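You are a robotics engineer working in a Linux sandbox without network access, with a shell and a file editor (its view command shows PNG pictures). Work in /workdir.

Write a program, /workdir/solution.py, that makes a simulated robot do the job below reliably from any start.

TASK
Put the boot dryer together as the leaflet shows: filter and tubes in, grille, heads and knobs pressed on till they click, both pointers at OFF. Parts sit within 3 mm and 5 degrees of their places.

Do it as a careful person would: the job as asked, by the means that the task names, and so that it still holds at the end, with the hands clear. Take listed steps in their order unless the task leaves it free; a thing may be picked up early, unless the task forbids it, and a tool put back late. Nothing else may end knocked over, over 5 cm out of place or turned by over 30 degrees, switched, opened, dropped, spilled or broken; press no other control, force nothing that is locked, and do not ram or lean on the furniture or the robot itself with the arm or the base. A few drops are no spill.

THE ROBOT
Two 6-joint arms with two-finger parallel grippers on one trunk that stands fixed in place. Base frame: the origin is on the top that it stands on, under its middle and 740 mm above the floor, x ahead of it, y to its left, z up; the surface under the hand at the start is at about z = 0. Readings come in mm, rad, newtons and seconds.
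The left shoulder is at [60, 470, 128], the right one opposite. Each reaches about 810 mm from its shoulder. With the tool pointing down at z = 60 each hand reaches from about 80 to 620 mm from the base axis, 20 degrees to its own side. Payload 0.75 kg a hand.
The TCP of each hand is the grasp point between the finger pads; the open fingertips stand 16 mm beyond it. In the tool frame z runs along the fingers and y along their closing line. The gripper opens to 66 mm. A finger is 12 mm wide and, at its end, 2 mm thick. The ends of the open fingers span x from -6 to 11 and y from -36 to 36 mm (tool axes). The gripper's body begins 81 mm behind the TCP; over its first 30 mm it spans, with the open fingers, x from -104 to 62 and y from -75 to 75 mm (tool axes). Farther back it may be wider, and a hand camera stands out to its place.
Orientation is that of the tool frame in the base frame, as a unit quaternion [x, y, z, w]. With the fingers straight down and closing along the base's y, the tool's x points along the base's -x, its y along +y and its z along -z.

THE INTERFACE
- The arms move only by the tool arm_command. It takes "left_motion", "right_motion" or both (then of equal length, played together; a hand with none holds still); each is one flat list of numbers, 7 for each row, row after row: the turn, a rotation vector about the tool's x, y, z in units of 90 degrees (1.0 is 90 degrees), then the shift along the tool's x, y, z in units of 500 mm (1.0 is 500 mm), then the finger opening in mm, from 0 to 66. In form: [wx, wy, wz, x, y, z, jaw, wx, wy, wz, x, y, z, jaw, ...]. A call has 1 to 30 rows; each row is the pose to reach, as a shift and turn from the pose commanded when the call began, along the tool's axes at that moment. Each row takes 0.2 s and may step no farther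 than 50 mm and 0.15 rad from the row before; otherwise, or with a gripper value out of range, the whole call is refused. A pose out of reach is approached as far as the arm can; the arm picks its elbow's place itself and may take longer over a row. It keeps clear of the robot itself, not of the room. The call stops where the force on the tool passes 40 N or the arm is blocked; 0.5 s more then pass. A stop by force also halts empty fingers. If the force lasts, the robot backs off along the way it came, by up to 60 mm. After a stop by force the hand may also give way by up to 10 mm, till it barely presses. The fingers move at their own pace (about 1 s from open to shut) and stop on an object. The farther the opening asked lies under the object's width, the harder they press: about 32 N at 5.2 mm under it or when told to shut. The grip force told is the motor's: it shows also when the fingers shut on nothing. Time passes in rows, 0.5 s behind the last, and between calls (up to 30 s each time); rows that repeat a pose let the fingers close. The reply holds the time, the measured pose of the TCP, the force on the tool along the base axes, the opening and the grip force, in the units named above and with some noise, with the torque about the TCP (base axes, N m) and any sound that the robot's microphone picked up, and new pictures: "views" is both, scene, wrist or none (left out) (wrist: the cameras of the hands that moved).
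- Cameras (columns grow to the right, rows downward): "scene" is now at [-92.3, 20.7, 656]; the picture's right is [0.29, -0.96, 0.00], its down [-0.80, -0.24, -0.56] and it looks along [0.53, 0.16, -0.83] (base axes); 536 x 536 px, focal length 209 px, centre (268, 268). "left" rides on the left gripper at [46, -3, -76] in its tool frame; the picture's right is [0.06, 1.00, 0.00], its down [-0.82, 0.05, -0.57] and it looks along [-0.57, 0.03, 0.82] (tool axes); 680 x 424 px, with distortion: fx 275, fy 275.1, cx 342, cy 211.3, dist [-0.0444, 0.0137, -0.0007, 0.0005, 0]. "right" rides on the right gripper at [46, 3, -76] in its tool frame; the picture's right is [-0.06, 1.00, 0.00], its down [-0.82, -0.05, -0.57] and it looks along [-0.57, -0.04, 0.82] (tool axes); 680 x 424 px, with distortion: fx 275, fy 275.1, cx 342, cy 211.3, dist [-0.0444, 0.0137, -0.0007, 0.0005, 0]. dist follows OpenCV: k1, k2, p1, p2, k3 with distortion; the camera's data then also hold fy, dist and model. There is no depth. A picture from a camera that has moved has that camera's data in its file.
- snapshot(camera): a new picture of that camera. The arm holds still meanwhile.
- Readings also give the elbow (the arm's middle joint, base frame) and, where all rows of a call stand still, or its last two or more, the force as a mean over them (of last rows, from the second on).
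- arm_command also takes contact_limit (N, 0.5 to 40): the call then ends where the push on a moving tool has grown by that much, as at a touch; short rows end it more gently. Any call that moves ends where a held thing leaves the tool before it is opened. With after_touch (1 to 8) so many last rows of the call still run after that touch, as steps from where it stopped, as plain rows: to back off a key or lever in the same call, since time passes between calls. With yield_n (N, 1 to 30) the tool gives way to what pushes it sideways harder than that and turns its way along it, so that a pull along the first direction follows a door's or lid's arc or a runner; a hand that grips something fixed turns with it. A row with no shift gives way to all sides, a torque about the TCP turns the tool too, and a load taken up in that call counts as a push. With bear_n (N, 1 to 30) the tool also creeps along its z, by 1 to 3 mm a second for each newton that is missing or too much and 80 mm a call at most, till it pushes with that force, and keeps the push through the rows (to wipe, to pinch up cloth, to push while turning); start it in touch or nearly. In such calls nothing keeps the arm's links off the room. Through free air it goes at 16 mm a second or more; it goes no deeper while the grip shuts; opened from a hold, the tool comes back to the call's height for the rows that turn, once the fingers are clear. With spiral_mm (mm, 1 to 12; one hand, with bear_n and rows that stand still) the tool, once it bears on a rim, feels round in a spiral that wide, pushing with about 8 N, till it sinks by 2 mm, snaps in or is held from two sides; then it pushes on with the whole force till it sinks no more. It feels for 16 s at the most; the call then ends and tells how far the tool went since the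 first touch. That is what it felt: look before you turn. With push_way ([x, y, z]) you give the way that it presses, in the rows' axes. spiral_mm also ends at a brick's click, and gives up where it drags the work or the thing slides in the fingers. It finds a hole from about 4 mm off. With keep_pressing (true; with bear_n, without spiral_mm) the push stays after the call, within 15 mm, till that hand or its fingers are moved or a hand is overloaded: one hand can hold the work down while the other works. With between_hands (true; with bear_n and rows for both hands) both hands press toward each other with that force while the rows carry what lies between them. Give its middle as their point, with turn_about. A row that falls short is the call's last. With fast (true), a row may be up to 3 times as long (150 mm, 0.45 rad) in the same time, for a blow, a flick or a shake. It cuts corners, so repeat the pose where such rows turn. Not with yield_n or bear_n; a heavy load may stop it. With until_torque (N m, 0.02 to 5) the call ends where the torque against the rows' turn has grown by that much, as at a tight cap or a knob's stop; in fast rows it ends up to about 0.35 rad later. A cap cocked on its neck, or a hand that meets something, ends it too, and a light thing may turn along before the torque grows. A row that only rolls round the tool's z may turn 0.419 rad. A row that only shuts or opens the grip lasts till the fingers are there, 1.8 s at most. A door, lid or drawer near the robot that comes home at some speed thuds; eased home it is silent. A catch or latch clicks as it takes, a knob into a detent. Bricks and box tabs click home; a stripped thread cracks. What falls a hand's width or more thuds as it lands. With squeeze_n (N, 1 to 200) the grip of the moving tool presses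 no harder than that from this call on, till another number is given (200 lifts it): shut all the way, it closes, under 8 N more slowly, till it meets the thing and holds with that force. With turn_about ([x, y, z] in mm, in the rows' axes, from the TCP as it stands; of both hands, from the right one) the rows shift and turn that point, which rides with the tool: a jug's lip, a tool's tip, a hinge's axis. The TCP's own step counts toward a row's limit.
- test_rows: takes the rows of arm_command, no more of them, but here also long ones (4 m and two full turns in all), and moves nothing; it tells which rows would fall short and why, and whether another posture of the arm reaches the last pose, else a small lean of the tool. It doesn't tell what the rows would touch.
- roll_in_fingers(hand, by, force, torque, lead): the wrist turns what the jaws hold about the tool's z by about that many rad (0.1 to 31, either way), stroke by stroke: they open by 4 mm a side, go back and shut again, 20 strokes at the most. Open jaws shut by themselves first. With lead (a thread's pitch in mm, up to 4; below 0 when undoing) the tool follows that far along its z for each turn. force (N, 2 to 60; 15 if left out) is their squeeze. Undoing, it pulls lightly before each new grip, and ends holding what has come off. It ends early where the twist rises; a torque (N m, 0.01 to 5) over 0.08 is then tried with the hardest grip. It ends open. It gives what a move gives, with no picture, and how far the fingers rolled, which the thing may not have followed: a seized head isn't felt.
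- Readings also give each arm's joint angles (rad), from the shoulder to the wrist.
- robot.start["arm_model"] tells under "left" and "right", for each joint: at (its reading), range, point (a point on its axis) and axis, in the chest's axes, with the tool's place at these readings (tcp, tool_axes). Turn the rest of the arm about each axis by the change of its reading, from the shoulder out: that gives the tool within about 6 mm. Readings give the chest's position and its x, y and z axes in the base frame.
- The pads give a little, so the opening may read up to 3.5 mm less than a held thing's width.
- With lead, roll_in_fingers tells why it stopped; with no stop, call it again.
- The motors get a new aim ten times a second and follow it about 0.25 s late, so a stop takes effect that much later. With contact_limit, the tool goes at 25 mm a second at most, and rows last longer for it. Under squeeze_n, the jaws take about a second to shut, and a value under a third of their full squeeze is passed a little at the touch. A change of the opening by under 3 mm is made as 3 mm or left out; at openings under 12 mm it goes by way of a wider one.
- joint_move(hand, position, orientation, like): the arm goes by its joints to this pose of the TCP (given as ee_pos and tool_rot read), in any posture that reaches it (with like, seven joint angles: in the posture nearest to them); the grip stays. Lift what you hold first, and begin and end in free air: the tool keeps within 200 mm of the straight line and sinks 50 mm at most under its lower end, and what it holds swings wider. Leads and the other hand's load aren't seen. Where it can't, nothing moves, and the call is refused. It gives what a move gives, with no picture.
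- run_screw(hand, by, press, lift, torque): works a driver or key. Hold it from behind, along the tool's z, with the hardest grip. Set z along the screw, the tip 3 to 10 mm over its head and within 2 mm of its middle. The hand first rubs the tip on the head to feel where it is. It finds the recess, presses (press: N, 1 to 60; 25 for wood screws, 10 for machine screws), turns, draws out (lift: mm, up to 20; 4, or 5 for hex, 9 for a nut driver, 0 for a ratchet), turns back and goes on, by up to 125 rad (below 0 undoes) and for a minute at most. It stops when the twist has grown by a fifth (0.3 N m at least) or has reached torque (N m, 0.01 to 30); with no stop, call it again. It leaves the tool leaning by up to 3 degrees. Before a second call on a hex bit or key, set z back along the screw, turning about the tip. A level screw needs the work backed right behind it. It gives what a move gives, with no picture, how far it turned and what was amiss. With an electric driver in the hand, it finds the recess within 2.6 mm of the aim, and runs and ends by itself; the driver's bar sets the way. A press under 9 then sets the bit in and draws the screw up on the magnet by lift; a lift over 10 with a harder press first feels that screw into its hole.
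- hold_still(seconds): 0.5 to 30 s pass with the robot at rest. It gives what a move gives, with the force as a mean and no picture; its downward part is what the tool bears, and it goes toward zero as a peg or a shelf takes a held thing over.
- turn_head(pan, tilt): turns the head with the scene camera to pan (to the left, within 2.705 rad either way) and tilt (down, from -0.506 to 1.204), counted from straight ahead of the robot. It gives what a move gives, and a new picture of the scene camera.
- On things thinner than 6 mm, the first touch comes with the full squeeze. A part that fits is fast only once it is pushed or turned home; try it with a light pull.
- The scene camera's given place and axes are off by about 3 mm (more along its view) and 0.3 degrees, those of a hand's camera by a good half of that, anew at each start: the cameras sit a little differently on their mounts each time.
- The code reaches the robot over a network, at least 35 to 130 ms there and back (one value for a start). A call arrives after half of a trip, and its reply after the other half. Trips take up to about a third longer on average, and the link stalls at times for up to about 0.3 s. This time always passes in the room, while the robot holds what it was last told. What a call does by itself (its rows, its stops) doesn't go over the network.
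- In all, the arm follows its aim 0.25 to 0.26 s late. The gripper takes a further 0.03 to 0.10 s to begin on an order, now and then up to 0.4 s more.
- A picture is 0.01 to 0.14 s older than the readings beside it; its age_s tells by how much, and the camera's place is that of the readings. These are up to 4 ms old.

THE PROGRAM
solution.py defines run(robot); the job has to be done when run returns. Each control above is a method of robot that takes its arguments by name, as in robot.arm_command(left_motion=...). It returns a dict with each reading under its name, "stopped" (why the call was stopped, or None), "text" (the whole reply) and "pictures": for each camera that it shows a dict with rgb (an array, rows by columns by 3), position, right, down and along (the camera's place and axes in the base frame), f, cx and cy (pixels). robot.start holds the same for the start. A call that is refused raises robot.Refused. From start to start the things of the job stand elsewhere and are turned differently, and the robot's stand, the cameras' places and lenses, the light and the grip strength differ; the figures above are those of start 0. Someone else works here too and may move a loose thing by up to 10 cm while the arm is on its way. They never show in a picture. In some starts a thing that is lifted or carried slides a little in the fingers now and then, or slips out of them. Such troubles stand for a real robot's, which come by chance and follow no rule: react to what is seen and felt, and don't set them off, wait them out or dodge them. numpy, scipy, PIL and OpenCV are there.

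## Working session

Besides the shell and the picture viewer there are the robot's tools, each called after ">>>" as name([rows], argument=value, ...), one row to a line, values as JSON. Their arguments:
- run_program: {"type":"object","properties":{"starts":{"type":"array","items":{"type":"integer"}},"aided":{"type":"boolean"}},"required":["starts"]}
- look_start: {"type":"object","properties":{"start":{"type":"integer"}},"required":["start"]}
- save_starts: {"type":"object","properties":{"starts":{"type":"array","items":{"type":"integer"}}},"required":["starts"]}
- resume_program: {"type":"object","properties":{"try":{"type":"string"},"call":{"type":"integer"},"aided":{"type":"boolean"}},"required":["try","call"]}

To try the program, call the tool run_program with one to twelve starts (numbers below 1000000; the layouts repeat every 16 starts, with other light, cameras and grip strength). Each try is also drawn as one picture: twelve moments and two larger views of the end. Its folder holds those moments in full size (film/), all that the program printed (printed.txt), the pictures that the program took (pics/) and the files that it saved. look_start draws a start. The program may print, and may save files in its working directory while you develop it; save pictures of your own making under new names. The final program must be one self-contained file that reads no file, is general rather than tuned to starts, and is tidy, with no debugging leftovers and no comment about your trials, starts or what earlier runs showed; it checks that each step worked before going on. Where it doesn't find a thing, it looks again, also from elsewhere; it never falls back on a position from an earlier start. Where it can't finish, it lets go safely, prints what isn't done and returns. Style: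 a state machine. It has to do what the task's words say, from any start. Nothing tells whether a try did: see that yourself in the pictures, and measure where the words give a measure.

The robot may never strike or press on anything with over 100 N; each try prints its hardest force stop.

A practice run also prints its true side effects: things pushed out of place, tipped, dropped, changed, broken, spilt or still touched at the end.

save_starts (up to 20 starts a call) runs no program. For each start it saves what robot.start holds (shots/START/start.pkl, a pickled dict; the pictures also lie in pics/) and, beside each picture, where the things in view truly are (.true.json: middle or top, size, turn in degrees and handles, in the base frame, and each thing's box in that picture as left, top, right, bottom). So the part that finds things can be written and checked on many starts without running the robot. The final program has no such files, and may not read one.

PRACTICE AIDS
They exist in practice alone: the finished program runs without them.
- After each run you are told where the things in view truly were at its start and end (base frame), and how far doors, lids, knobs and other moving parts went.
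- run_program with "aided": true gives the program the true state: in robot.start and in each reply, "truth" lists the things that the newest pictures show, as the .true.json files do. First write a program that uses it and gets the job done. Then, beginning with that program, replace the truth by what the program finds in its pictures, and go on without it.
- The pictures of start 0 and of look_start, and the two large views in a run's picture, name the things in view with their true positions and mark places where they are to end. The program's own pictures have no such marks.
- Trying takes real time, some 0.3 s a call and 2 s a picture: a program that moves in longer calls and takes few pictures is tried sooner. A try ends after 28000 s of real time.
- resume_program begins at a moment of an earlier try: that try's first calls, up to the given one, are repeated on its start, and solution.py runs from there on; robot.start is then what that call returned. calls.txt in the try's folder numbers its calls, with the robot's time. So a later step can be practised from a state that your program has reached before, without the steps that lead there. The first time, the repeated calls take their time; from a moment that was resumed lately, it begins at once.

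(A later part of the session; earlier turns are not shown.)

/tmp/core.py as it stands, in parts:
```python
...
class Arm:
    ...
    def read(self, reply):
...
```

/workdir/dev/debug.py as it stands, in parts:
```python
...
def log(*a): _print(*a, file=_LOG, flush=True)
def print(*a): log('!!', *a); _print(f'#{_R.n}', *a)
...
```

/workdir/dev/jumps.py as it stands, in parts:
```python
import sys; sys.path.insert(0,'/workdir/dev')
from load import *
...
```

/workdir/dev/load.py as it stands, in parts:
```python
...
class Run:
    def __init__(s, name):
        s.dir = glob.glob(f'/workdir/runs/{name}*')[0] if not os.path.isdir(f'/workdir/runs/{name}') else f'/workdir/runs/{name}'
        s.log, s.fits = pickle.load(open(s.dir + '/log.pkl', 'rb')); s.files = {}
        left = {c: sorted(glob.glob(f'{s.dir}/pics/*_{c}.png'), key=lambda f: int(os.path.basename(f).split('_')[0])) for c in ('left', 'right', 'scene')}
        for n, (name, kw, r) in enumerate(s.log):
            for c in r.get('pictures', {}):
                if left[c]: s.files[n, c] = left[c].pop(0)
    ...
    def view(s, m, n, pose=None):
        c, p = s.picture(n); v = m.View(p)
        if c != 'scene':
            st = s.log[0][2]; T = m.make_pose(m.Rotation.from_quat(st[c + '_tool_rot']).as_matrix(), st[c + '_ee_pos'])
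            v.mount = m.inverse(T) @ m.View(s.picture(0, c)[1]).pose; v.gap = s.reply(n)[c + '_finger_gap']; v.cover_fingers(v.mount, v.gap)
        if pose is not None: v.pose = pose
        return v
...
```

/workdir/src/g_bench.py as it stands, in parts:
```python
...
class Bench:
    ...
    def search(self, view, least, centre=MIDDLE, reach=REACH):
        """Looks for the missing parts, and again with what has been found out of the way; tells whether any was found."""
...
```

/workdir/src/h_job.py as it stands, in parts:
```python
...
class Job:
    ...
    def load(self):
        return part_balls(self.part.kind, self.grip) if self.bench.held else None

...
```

```bash
cd /workdir && python3 dev/jumps.py 011 012 013 014 | cut -c1-230; grep -n "left the tool" runs/01[1-4]*/trace.txt | cut -c1-250
```

```text
012_start8 325 t=429.3 glove tube [361.0, 223.0, 121.0] -> [484.0, 247.0, 45.0] tilt 132 d=125 hand left 122->122 gap 38.6->65.5 
013_start17 12 t=34.9 leaflet [531.0, -461.0, 133.0] -> [433.0, -91.0, 133.0] tilt 0 d=383 hand right 324->486 gap 66.0->66.0 
013_start17 18 t=49.2 leaflet [433.0, -91.0, 133.0] -> [531.0, -461.0, 133.0] tilt 0 d=383 hand right 208->495 gap 66.0->66.0 
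013_start17 258 t=361.9 glove tube [417.0, 341.0, 100.0] -> [346.0, 319.0, 17.0] tilt 91 d=74 hand left 26->200 gap 29.6->0.0 e is now the measured one
013_start17 469 t=637.8 leaflet [433.0, -91.0, 133.0] -> [531.0, -461.0, 133.0] tilt 0 d=383 hand right 291->497 gap 66.0->66.0 
013_start19 953 t=1254.9 air filter [372.0, 42.0, 77.0] -> [384.0, 50.0, 77.0] tilt 0 d=14 hand left 157->166 gap 29.3->29.4 
013_start19 953 t=1254.9 heat knob [362.0, 110.0, 77.0] -> [379.0, 119.0, 77.0] tilt 0 d=19 hand left 122->129 gap 29.3->29.4 
013_start19 953 t=1254.9 filter grille [373.0, 42.0, 80.0] -> [384.0, 50.0, 80.0] tilt 0 d=14 hand left 155->164 gap 29.3->29.4 
013_start19 953 t=1254.9 dryer base [409.0, 42.0, 44.0] -> [420.0, 47.0, 44.0] tilt 0 d=12 hand left 181->185 gap 29.3->29.4 
013_start19 961 t=1262.4 heat knob [381.0, 119.0, 77.0] -> [395.0, 124.0, 77.0] tilt 0 d=15 hand left 110->137 gap 29.5->29.5 
013_start20 67 t=129.8 glove head [227.0, -31.0, 23.0] -> [165.0, -54.0, 23.0] tilt 1 d=66 hand right 594->119 gap 65.9->65.9 
013_start20 68 t=130.8 glove head [165.0, -54.0, 23.0] -> [144.0, -62.0, 23.0] tilt 0 d=22 hand right 120->120 gap 65.9->65.9 
013_start23 12 t=37.6 leaflet [531.0, -461.0, 133.0] -> [399.0, -111.0, 133.0] tilt 0 d=374 hand right 322->487 gap 66.0->66.0 
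013_start23 18 t=51.6 leaflet [399.0, -111.0, 133.0] -> [531.0, -461.0, 133.0] tilt 0 d=374 hand right 177->458 gap 66.0->66.0 
013_start23 392 t=510.6 leaflet [531.0, -461.0, 133.0] -> [399.0, -111.0, 133.0] tilt 0 d=374 hand right 324->693 gap 66.0->66.0 
013_start23 431 t=556.1 leaflet [399.0, -111.0, 133.0] -> [531.0, -461.0, 133.0] tilt 0 d=374 hand right 249->471 gap 66.0->66.0 
014_start26 278 t=373.5 glove tube [370.0, 212.0, 121.0] -> [430.0, 61.0, 82.0] tilt 90 d=162 hand left 257->257 gap 29.3->65.9 
runs/013_start17/trace.txt:263:   #258 t=361.9 arm_command {} | heard: thud / stopped in row 7 (left hand): the held thing left the tool; the commanded pose is now the measured one
```

```bash
cd /workdir && cat > dev/slides.py <<'E'
import sys, re, glob
for d in sorted(sum([glob.glob(f'/workdir/runs/{a}*') for a in sys.argv[1:]], [])):
    out = []; prev = None
    try: lines = open(d + '/trace.txt').read().split('\n')
    except Exception: continue
    for l in lines:
        if ' TAKE' in l: prev = None
        m = re.search(r'pads in part \[(.*?)\] gap \S+ (.*?)@', l)
        if m:
            p = [float(x) for x in m.group(1).split()]
            if prev and (abs(p[2] - prev[2]) > 2 or abs(p[0] - prev[0]) + abs(p[1] - prev[1]) > 3): out.append(f'{m.group(2)} {prev}->{p}')
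            prev = p
    print(d.split('/')[-1], out)
E
python3 dev/slides.py 011 012 013 014 | cut -c1-400
```

```text
011_start12 []
011_start3 []
012_start3 []
012_start8 []
013_start16 []
013_start17 ['glove head [-2.8, 1.8, 22.5]->[-4.4, 2.0, 25.6]']
013_start18 []
013_start19 []
013_start20 []
013_start21 []
013_start22 []
013_start23 []
014_start18 ['glove head [-2.3, -2.1, 25.5]->[-2.2, -1.7, 31.4]']
014_start20 []
014_start21 []
014_start24 ['glove tube [-1.2, 1.7, 78.7]->[-1.3, 1.8, 82.4]']
014_start25 []
014_start26 ['glove tube [-0.5, -1.2, 76.8]->[-0.0, -1.3, 82.7]']
```

```bash
cd /workdir && cat > dev/drops.py <<'E'
import sys; sys.path.insert(0,'/workdir/dev')
from load import *
for d in sorted(sum([glob.glob(f'/workdir/runs/{a}*') for a in sys.argv[1:]], [])):
    try: log = pickle.load(open(d + '/log.pkl', 'rb'))[0]
    except Exception: continue
    prev = None; out = []
    for n, (call, kw, r) in enumerate(log):
        if 'truth' not in r or 'clock' not in r: continue
        if prev is not None:
            for s in ('left', 'right'):
                if 20 < prev[s + '_finger_gap'] < 42 and r[s + '_finger_gap'] > prev[s + '_finger_gap'] + 8:
                    A = [o for o in prev['truth'] if 'tube' in o['name'] and np.linalg.norm(np.subtract(o['centre'], prev[s + '_ee_pos'])[:2]) < 25]
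                    if A:
                        a = A[0]; B = [o for o in r['truth'] if o['name'] == a['name']]
                        b = min(B, key=lambda b: np.linalg.norm(np.subtract(a['centre'], b['centre'])))
                        out.append(f"{a['name'][0]}{a['centre'][2] - b['centre'][2]:.0f}/{a['tilt']}")
        prev = r
    print(os.path.basename(d), *out)
E
python3 dev/drops.py 007 008 011 012 013 014
```

```text
007_start12 g0/0 g1/3 b0/1 b0/0 g0/2 g1/4
008_start12
011_start12 g0/0 g0/1 b0/0 b2/0 g0/2 g0/0
011_start3
012_start3 g0/0 g0/0 b0/0 b0/0
012_start8 g0/0 g0/1 b17/1 b0/0
013_start16 g1/1 g1/3 b1/1 b0/0 g1/4 g0/0
013_start17 g0/1 g0/0 b0/0 b0/0 g0/1 g0/1 g1/3
013_start18
013_start19 g0/0 g1/4
013_start20 g0/0 g39/22
013_start21 g0/0 g100/3
013_start22
013_start23 g0/0 g0/1 b1/0 b0/0 g0/0 g0/0
014_start18 g0/1 g0/2 b0/1 b0/3 g1/3 g0/1
014_start20 g0/0 g0/1 b1/0 b2/1 g0/0 g0/0
014_start21 g1/2 g1/2 b0/1 b0/1 g0/0 g0/2
014_start24 g0/0 g0/0 b0/1 b0/1 b0/0 g0/0 g0/1
014_start25 g0/0 g1/3 b1/2 b1/2 g0/1 g0/1
014_start26 g0/1 g3/3
```

```bash
cd /workdir && cat > dev/tubeh.py <<'E'
import sys,re; sys.path.insert(0,'/workdir/dev')
from load import *
for d in sorted(sum([glob.glob(f'/workdir/runs/{a}*') for a in sys.argv[1:]], [])):
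    try: log = pickle.load(open(d + '/log.pkl', 'rb'))[0]
    except Exception: continue
    kind = None; rows = []
    for l in open(d + '/trace.txt'):
        m = re.search(r'APPROACH (\w+) (.*?)@.* tilt (\S+) aside=(\w+)', l)
        if m: side, kind, tilt, aside = m.groups(); rows = []
        m = re.search(r'#(\d+) push (\d+) h=(\S+) off \[(.*?)\]', l)
        if m: rows.append((int(m.group(1)), int(m.group(2)), float(m.group(3)), [float(x) for x in m.group(4).split()]))
        if ' VERIFY' in l and 'tube' in kind and rows:
            r = log[rows[-1][0]][2]; A = [o for o in r.get('truth', []) if o['name'] == kind and np.linalg.norm(np.subtract(o['centre'], r[side + '_ee_pos'])[:2]) < 25]
            z = A[0]['centre'][2] - (121 if kind[0] == 'g' else 148.5) if A else np.nan
            print(os.path.basename(d)[4:], kind[0], side[0], 't' + tilt, 'true', z, A[0]['tilt'] if A else '', '|', ' '.join(f'{f}:{h:.1f}' for n, f, h, o in rows), '| maxoff', max(np.hypot(*o) for n, f, h, o in rows).round(1)); rows = []
E
python3 dev/tubeh.py 014 | cut -c1-220
```

```text
start18 g l t20 true 0.0 1 | 0:19.4 0:16.2 0:12.9 0:9.5 0:6.1 0:2.9 0:0.5 0:0.2 4:0.1 | maxoff 2.2
start18 g l t44 true 0.0 0 | 0:24.3 0:23.1 0:23.2 4:21.8 2:21.8 6:21.7 0:22.7 0:21.1 0:21.2 4:20.5 7:19.9 10:9.9 0:8.5 0:8.2 4:7.0 2:7.0 6:6.7 0:22.1 0:18.3 0:15.0 0:13.0 0:8.4 0:3.6 0:-0.5 0:-0.7 0:-1.3 4:-1.3 | maxoff 
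start18 b l t20 true 0.5 1 | 0:26.8 0:26.6 4:22.9 0:22.4 4:18.4 0:13.6 0:10.7 0:7.6 0:4.1 0:2.2 0:1.3 0:0.3 0:0.1 4:0.1 | maxoff 3.9
start18 b l t50 true 0.5 1 | 0:21.0 0:18.6 0:17.0 0:16.3 4:14.0 1:12.9 0:13.0 4:12.3 7:8.7 3:8.5 7:6.1 5:6.0 8:5.4 12:0.3 7:0.3 10:0.1 14:0.1 | maxoff 4.5
start20 g l t10 true 0.0 0 | 0:22.9 0:20.4 0:18.3 0:16.2 0:14.1 0:12.5 0:11.3 0:9.4 0:8.5 0:8.3 4:5.2 0:4.6 4:2.2 2:1.3 1:0.8 4:0.8 | maxoff 1.4
start20 g l t50 true 0.0 1 | 0:22.4 0:22.5 4:22.3 7:22.4 10:22.4 0:21.6 0:20.3 0:19.2 0:18.7 4:12.9 0:11.4 0:10.7 4:6.5 0:5.6 0:5.3 4:2.5 1:2.0 4:1.1 3:1.0 7:0.9 | maxoff 3.0
start20 b l t20 true 0.5 0 | 0:24.1 0:21.8 0:19.4 0:17.4 0:13.9 0:10.8 0:6.4 0:2.0 0:0.5 0:0.5 4:0.5 7:0.5 | maxoff 2.6
start20 b l t50 true 0.5 1 | 0:19.9 0:16.2 0:13.6 0:11.8 0:10.5 0:9.1 0:7.3 0:6.1 0:6.2 4:5.2 2:4.9 6:3.5 5:1.7 3:1.9 6:0.4 5:0.5 8:0.4 12:0.5 15:0.3 | maxoff 2.4
start21 g l t10 true 1.0 2 | 0:17.1 0:12.1 0:10.0 0:8.8 0:6.7 0:5.6 0:5.3 4:4.9 7:2.9 5:2.2 9:0.9 | maxoff 2.4
start21 g l t44 true 0.0 2 | 0:15.6 0:10.5 0:7.6 0:6.5 0:5.7 0:5.5 4:3.3 1:3.6 5:2.5 4:2.3 7:1.1 | maxoff 1.5
start21 b l t10 true 0.5 1 | 0:20.6 0:19.2 0:19.1 4:18.8 7:17.8 6:17.7 10:15.2 7:10.9 3:10.9 6:9.9 5:9.8 9:6.1 5:4.3 3:4.2 7:2.2 5:0.6 3:0.6 7:0.6 10:0.5 | maxoff 1.8
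start21 b l t40 true 0.5 1 | 0:19.1 0:14.7 0:9.5 0:3.7 0:0.8 0:0.8 | maxoff 3.3
start24 g l t20 true 0.0 0 | 0:22.4 0:19.4 0:17.4 0:15.7 0:13.4 0:11.5 0:9.5 0:7.4 0:4.3 0:1.7 0:0.7 0:0.6 | maxoff 1.4
start24 g l t50 true 0.0 0 | 0:22.3 0:22.2 4:22.1 0:20.5 0:19.2 0:18.5 4:13.8 0:11.4 0:8.7 0:6.4 0:4.1 0:1.6 0:0.2 0:0.2 4:0.1 7:0.0 | maxoff 3.2
start24 b l t10 true 0.5 1 | 0:19.7 0:14.7 0:10.0 0:5.4 0:1.3 0:0.4 0:0.5 4:0.5 7:0.4 10:0.4 | maxoff 0.9
start24 b l t20 true 0.5 0 | 0:28.0 4:27.5 7:23.0 3:20.9 0:18.3 0:14.6 0:10.7 0:6.1 0:3.2 0:0.0 0:0.0 4:-0.1 7:-0.1 | maxoff 3.0
start25 g l t10 true 0.0 0 | 0:24.6 0:22.3 0:20.4 0:19.2 0:18.9 4:13.7 0:9.7 0:7.2 0:3.4 0:1.0 0:0.4 4:0.4 7:0.3 | maxoff 1.9
start25 g l t44 true 1.0 3 | 0:22.7 0:21.8 0:21.1 4:17.6 0:15.6 0:14.6 0:12.7 0:10.6 0:9.0 0:8.6 4:5.1 0:4.3 0:3.5 0:2.9 4:1.4 2:1.5 6:1.4 | maxoff 2.7
start25 b l t20 true 0.5 2 | 0:24.9 0:25.0 4:24.9 7:23.0 5:22.6 9:21.9 12:21.7 0:22.8 0:19.2 0:17.3 0:16.4 0:16.4 4:15.4 2:15.4 6:15.1 9:14.3 13:7.2 6:2.1 1:0.8 0:0.7 4:0.7 7:0.6 10:0.6 14:0.5 | maxoff 5.0
start25 b l t50 true 0.5 1 | 0:21.9 0:18.9 0:15.7 0:13.2 0:12.3 0:11.2 0:11.1 4:9.5 2:9.0 5:8.7 9:1.3 2:1.2 5:1.1 9:0.9 12:0.9 | maxoff 3.9
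start26 g l t10 true 0.0 1 | 0:22.2 0:18.8 0:15.5 0:12.0 0:8.3 0:3.7 0:0.1 0:-0.0 | maxoff 2.9
start26 g l t20 true 2.0 3 | 0:21.8 0:21.2 4:22.3 7:22.1 10:21.3 14:13.0 6:7.8 1:4.9 0:3.9 0:3.8 4:3.8 7:3.7 10:3.3 14:3.1 18:2.7 | maxoff 6.8
```

```bash
cd /workdir && for r in 013_start17 014_start18 014_start24; do echo == $r; grep "pads in part\|^#[0-9]* t=.* \(LIFT\|CARRY\|ALIGN\|PRESS\)" runs/$r/trace.txt | awk '/pads/{split($0,a,"[][]"); n=split(a[2],p," "); if (prev!="" && (p[3]-prev>2)) print last, "->", $0; prev=p[3]} /LIFT/{prev=""} /^#/{last=$0}' | cut -c1-200; done; grep -n "left the tool" -B3 runs/007_start12/printed.txt | cut -c1-250 | head; sed -n 252,275p runs/013_start17/trace.txt | cut -c1-200
```

```text
== 013_start17
#486 t=666.8 cpu=43 ALIGN ->    pads in part [-4.4  2.  25.6] gap 40.5 glove head@[349.3 139.7 207.6] lean 2 yaw 129.5  truth [352.0, 139.0, 207.0] yaw 154.0 tilt 7
== 014_start18
#448 t=626.7 cpu=42 ALIGN ->    pads in part [-2.2 -1.7 31.4] gap 40.0 glove head@[456.6 -66.5 211.7] lean 1 yaw 118.6  truth [453.0, -68.0, 212.0] yaw -166.0 tilt 0
== 014_start24
#188 t=276.1 cpu=25 CARRY ->    pads in part [-1.3  1.8 82.4] gap 29.1 glove tube@[420.9 250.2 194.9] lean 0 yaw -10.6  truth [412.0, 246.0, 195.0] yaw -90.0 tilt 0
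383-   settle miss [ 0.26  1.19 -0.52] [ 0.31  0.19 -0.09] F [-0.1 -0.1  1.2] gap 66.0
384-   closed miss [ 0.25  1.18 -0.62] [ 0.41  0.23 -0.05] F [0.3 1.4 3. ] gap 52.4
385-   ([159.0, 191.0, 25.0], -106.0, 0, [0.0, 50.0])
386:   #286 t=491.9 arm_command {} | stopped in row 4 (left hand): the held thing left the tool; the commanded pose is now the measured one
#245 t=345.8 cpu=26 CHOOSE
#245 t=345.8 cpu=26 APPROACH left glove tube@[415.6 345.5  55. ] lean 0 yaw 0.0 tilt 20 aside=False
   #247 fit glove tube: m=0.85 n=376 s=0.40 d=[-0.2 -6.1  2.4] [-0.5 -0.3 -0. ]
#247 t=349.7 cpu=26 TAKE
   #249 fit glove tube: m=0.83 n=372 s=0.38 d=[0.9 0.2 1.1] [-0.1 -0.2 -0. ]
   settled [-0.1 -0.1 -1.8] [-0.1  0.4  0.3] #251
   settled [-0.8  0.5 -1.4] [0.1 0.3 0.1] #254
#255 t=358.0 cpu=26 LIFT
   #257 fit glove tube: m=0.73 n=318 s=0.36 d=[1.  0.4 0.3] [-0.3 -0.1  0. ]
   pads in part [-2.1 -0.3 77.2] gap 29.6 glove tube@[415.1 340.9 101.6] lean 1 yaw -0.0  truth [417.0, 341.0, 100.0] yaw 65.0 tilt 0
#257 t=359.4 cpu=26 CARRY
   #258 t=361.9 arm_command {} | heard: thud / stopped in row 7 (left hand): the held thing left the tool; the commanded pose is now the measured one
!! carry: the part slipped out of the fingers
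   lost glove tube@[292.1 131.3 198.2] lean 0 yaw -27.3
#258 t=361.9 cpu=27 RECOVER
#262 t=367.3 cpu=27 SURVEY
   #264 fit-scene dryer base: m=0.91 n=361 s=0.62 d=[-0.3  0.6  0. ] [-0.   0.   0.5]
   #264 search ['glove tube'] 1.15 
      glove tube@[342.6 322.2  15.5] lean 90 yaw -171.2 r=1.36 truth [345.0, 319.0, 16.0] yaw 100.0 tilt 90
#264 t=369.9 cpu=28 CALIBRATE
#264 t=369.9 cpu=28 CHOOSE
#264 t=369.9 cpu=28 APPROACH left glove tube@[342.6 322.2  15.5] lean 90 yaw -171.2 tilt 75 aside=False
   #267 fit glove tube: m=0.93 n=155 s=0.52 d=[-1.1  1.3  0.5] [-1.1 -0.6 -0. ]
#267 t=379.8 cpu=28 TAKE
```

```bash
cd /workdir && cp -r src /tmp/src_v14 && cat dev/surveytest.py dev/bench.py dev/showtest.py dev/plantest.py | cut -c1-220
```

```text
from bench import *
import time
from multiprocessing import Pool
KS=[m.BOOT_HEAD]*2+[m.GLOVE_HEAD]*2+[m.FILTER,m.HEAT_KNOB,m.GRILLE]+[m.BOOT_TUBE]*2+[m.GLOVE_TUBE]*2+[m.TIMER_KNOB]
def one(a):
    name,v,T=a; t0=time.time()
    f=m.Finder(v,[]); d=f.find_fixture(m.HOUSING,(300,0),420)
    if d is None: return name+' no dryer'
    ft=m.fit_thing(v,d,m.spread(4,4,.1,.001,.001,.02)); d.pose=d.pose@m.from_twist(ft.twist); known=[d]
    off=d.pose[:3,3]-T[0].pose[:3,3]
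    line='%-3s dryer %.2f m%.2f %2.0f %4.1f |'%(name,f.rating,ft.matched,np.linalg.norm(off),m.wrap(m.heading(d.pose)-m.heading(T[0].pose))/m.DEG); t1=time.time()
    f=m.Finder(v,known); l=f.find_fixture(m.LEAFLET,d.pose[:2,3],330)
    if l is None: return line+' no leaflet'
    known.append(l); P=m.inverse(d.pose)@l.pose
    line+=' leaf %.2f %4.0f %4.0f %4.0f |'%(f.rating,*P[:2,3],m.heading(P)/m.DEG); t2=time.time()
    f=m.Finder(v,known); missing=list(KS); res={}
    for thr in (1.3,1.1,.9):
        for t in f.find_parts(missing,(200,0),620,thr):
            k=t.kind; P=t.pose; missing.remove(k); known.append(t); c=m.apply(P,(0,0,k.height/2))
            e,o=min(((np.linalg.norm(c-o.o['centre']-off),j) for j,o in enumerate(T) if o.kind.name==k.name),default=(-1,0))
            bad=e>15 or (abs(P[2,2])<.5)!=(T[o].o['tilt']>45)
            res.setdefault(k.name,[]).append('%2.0f%s'%(t.rating*100,('!%.0f'%e+('L' if abs(P[2,2])<.5 else 'U'))*int(bad)))
    ex={t.kind:t.rating for t in f.find_parts(list(dict.fromkeys(KS)),(200,0),620,.85)}
    for k in dict.fromkeys(KS): line+=' %s%s'%(','.join(res.get(k.name,[])+['--']*missing.count(k)),'(%.0f)'%(100*ex[k]) if k in ex else '')
    im=cv2.resize(v.rgb[...,::-1].astype(np.uint8)//(1+v.covered[...,None]),None,fx=2,fy=2)
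    for t in known:
        if t is not l:
            for p in m.Outline(v,t,t.pose).pixels: cv2.circle(im,tuple(int(x) for x in p*2+1),0,(0,255,0),-1)
    cv2.polylines(im,[np.round(v.project(m.apply(l.pose,m.LEAFLET.sheet([-210,210],[0,306])))[[0,1,3,2]]*2).astype(np.int32)],True,(0,0,255))
    cv2.imwrite(f'/tmp/sv{name}.png',im)
    return line+' t %.0f %.0f %.0f'%(t1-t0,t2-t1,time.time()-t2)
C=[c for c in cases() if len(sys.argv)<2 or any(c[0]==a or (a.endswith('*') and c[0].startswith(a[:-1])) for a in sys.argv[1:])]
def job(i): return one(C[i])
cv2.setNumThreads(1)
print('                                        bootH      gloveH     filt   heat   grille bootT      gloveT     timer')
with Pool(2) as p:
    for l in p.imap(job,range(len(C))): print(l,flush=True)
from load import *
m=core()
KINDS={k.name:k for k in (m.FILTER,m.GRILLE,m.HEAT_KNOB,m.TIMER_KNOB,m.GLOVE_TUBE,m.BOOT_TUBE,m.GLOVE_HEAD,m.BOOT_HEAD,m.HOUSING,m.LEAFLET)}
CUBE=m.unit(m.grid(*[(-1,0,1)]*3))
def blob(b): b=np.array(b,float); return (b[:,None,:3]+b[:,None,3:]*CUBE).reshape(-1,3)
def cover(v,st,rep):
    for s in ('left','right'):
        K=m.Kinematics(st['arm_model'][s],np.round(st['chest position']))
        q=K.solve(m.make_pose(m.Rotation.from_quat(rep[s+'_tool_rot']).as_matrix(),rep[s+'_ee_pos']))
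        el,wr,to=K.frames(q); sh=K.shoulder
        hb=m.hand_balls(66); hb=np.c_[m.apply(to,hb[:,:3]),np.maximum(hb[:,3],4)+6]
        for g in ([(*sh,50),(*el[:3,3],55)],[(*el[:3,3],55),(*wr[:3,3],50)],hb[:10],hb[10:20],hb[20:]): v.covered|=v.hull(blob(g))
        v.covered|=v.hull(np.vstack([m.circle(*sh[:2],r,z)[:,:3] for r,z in ((120,0),(120,14),(85,120))])); v.covered|=v.hull(m.grid([-190,0],[sh[1]-75,sh[1]+75],[0,40]))
    v.covered|=v.hull(m.circle(0,0,58,0)[:,:3])|v.hull(blob([(*(m.POST[1]*s),26) for s in np.linspace(0,.85,8)]))
def things(T):
    out=[]
    for o in T:
        if o['name'] in KINDS:
            k=KINDS[o['name']]; P=m.shift(*o['centre'][:2],o['foot_top_z'][0])@m.spin(2,o['yaw']*m.DEG)
            if k is m.LEAFLET: P=P@m.shift(y=-96.5)
            t=m.Thing(k,P); t.o=o; out.append(t)
    return out
def cases():
    for d in sorted(glob.glob('/workdir/runs/010_*')):
        r=Run(os.path.basename(d))
        if r.log[-1][0]!='snapshot': continue
        n=len(r.log)-1; v=m.View(r.picture(n)[1]); cover(v,r.log[0][2],r.reply(n)); yield 'p'+d.split('start')[1],v,things(r.log[n][2]['truth'])
    for i in SHOTS:
        st,T=shot(i); v=m.View(st['pictures']['scene']); cover(v,st,st); yield 's%d'%i,v,things(T)
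import sys; sys.path.insert(0,'/workdir/dev')
from masktest import *
KINDS = {k.name: k for k in (m.FILTER, m.GRILLE, m.HEAT_KNOB, m.TIMER_KNOB, m.GLOVE_TUBE, m.BOOT_TUBE, m.GLOVE_HEAD, m.BOOT_HEAD, m.HOUSING, m.LEAFLET)}
def bench_at(R, n):
    S = pickle.load(open(R.dir + '/states.pkl', 'rb')); st = [s for s in S if s[0] < n][-1]
    r, arms, cal = arms_at(R, n); b = m.Bench(r, arms, cal)
    b.things += [m.Thing(KINDS[k], p) for k, p in st[2]]
    b.dryer = next(t for t in b.things if t.kind is m.HOUSING); b.leaflet = next((t for t in b.things if t.kind is m.LEAFLET), None)
    return b, b.mask_robot(R.view(m, n))
if __name__ == '__main__':
    out = []
    for a in sys.argv[1:]:
        name, n = a.split(':'); R = Run(name); n = int(n); b, v = bench_at(R, n)
        img = np.ascontiguousarray(R.picture(n)[1]['rgb'][..., ::-1]); F = m.Finder(v, [b.dryer, b.leaflet])
        c = v.project(b.dryer.pose[:3, 3] + (0, 0, 90)).astype(int); crop = lambda im: cv2.resize(im[c[1]-50:c[1]+40, c[0]-60:c[0]+60], None, fx=5, fy=5, interpolation=cv2.INTER_NEAREST)
        A = crop(img); W = crop(np.repeat((F.maps['white'] * 255).astype(np.uint8)[..., None], 3, 2))
        for p in b.things:
            if p.kind not in (m.HOUSING, m.LEAFLET) and not b.shows(v, p):
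                core = v.project(m.apply(p.pose, np.outer(np.linspace(0.25, 0.7, 5) * p.kind.height, m.UP)))
                print(a, p.kind.name, p.pose[:3, 3], v.lookup(F.tones, core).round(2).tolist())
                for q in core: cv2.circle(A, tuple(((q - c + (60.5, 50.5)) * 5).astype(int)), 2, (0, 0, 255), -1)
        out.append(np.vstack([A, W]))
    cv2.imwrite('/tmp/a.png', np.hstack(out))
from bench import *
from core import *
import time
from multiprocessing import Pool
def world(i):
    st,T=shot(i); cal=Calibration()
    class Rb: start=st
    arms=[Arm(Rb,s,cal) for s in ('left','right')]
    for a in arms: a.q=a.rest.copy()
    seen={}
    for j in SHOTS:
        if j%16==i%16:
            for f in glob.glob(f'/workdir/shots/{j}/pics/*.true.json'):
                J=json.load(open(f))
                for o in (J if isinstance(J,list) else J.get('things',J)):
                    if o['name'] in KINDS and abs(o['centre'][1])<560 and o['centre'][0]<800 and not(o['name']=='leaflet' and np.linalg.norm(np.array(o['centre'][:2])-T[0]['centre'][:2])>330): seen[o['name'],round(o['cen
    W=[]
    for t in things(seen.values()):
        if any(w.kind is t.kind and np.linalg.norm(w.pose[:3,3]-t.pose[:3,3])<20 for w in W): continue
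        W.append(t)
    for t in W:
        if t.o['tilt']>45: t.pose=shift(*t.o['centre'][:2])@spin(2,(t.o['yaw']+FLIP*180)*DEG)@resting(t.kind,True)
        if getattr(t.kind,'pointer',0): t.aimed=True
    d=[t for t in W if t.kind is HOUSING][0]
    if not any(t.kind is LEAFLET for t in W): W.append(Thing(LEAFLET,d.pose@shift(y=125)))
    return arms,W,d
FLIP=int(os.environ.get('FLIP',0))
def one(i):
    arms,W,d=world(i); P=Planner(arms,W); done=[]; line='%2d n=%d'%(i,len(W)); t0=time.time()
    S=[(FILTER,[(0,-38,66)]),(GRILLE,[(0,-38,66)]),(HEAT_KNOB,[(-68,-48,66)]),(TIMER_KNOB,[(68,-48,66)]),(GLOVE_TUBE,[(-124,3,66),(124,3,66)]),(BOOT_TUBE,[(-60,43,66),(60,43,66)]),(GLOVE_HEAD,[(-124,3,160.4),(124,3,160.4
    for k,seats in S:
        for it in range(6):
            if not seats: break
            O=[(P.grasp(p,d.pose@shift(*s)),p,s) for p in W if p.kind is k and p not in done for s in seats]
            if not O: line+=' absent'; break
            G=[o for o in O if o[0]]
            if G:
                g,p,s=min(G,key=lambda o:o[0].cost); turn=P.arrival(g.arm,p,d.pose@shift(*s),g.tool); p.pose=d.pose@shift(*s); done.append(p); seats.remove(s)
                line+=' %s%d/%.0f'%(g.arm.side[0],round(180-lean(g.tool)/DEG),g.cost)+('t%.0f'%(heading(turn)/DEG) if p.aimed and abs(heading(turn))>.01 else '')
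            else:
                for _,p,s in O:
                    r=P.relay(p,d.pose@shift(*s))
                    if r: p.pose=r[1]; line+=' [relay %s %s%d %s%s]'%(k.name,r[0].arm.side[0],round(180-lean(r[0].tool)/DEG),r[1][:2,3].round(),'L'*int(lean(r[1])>1)); break
                else:
                    line+=' [NONE %s]'%k.name; break
    return line+' t=%.0f'%(time.time()-t0)
if __name__=='__main__':
    with Pool(2) as p:
        for l in p.imap(one,[int(a) for a in sys.argv[1:]] or range(16)): print(l,flush=True)
```

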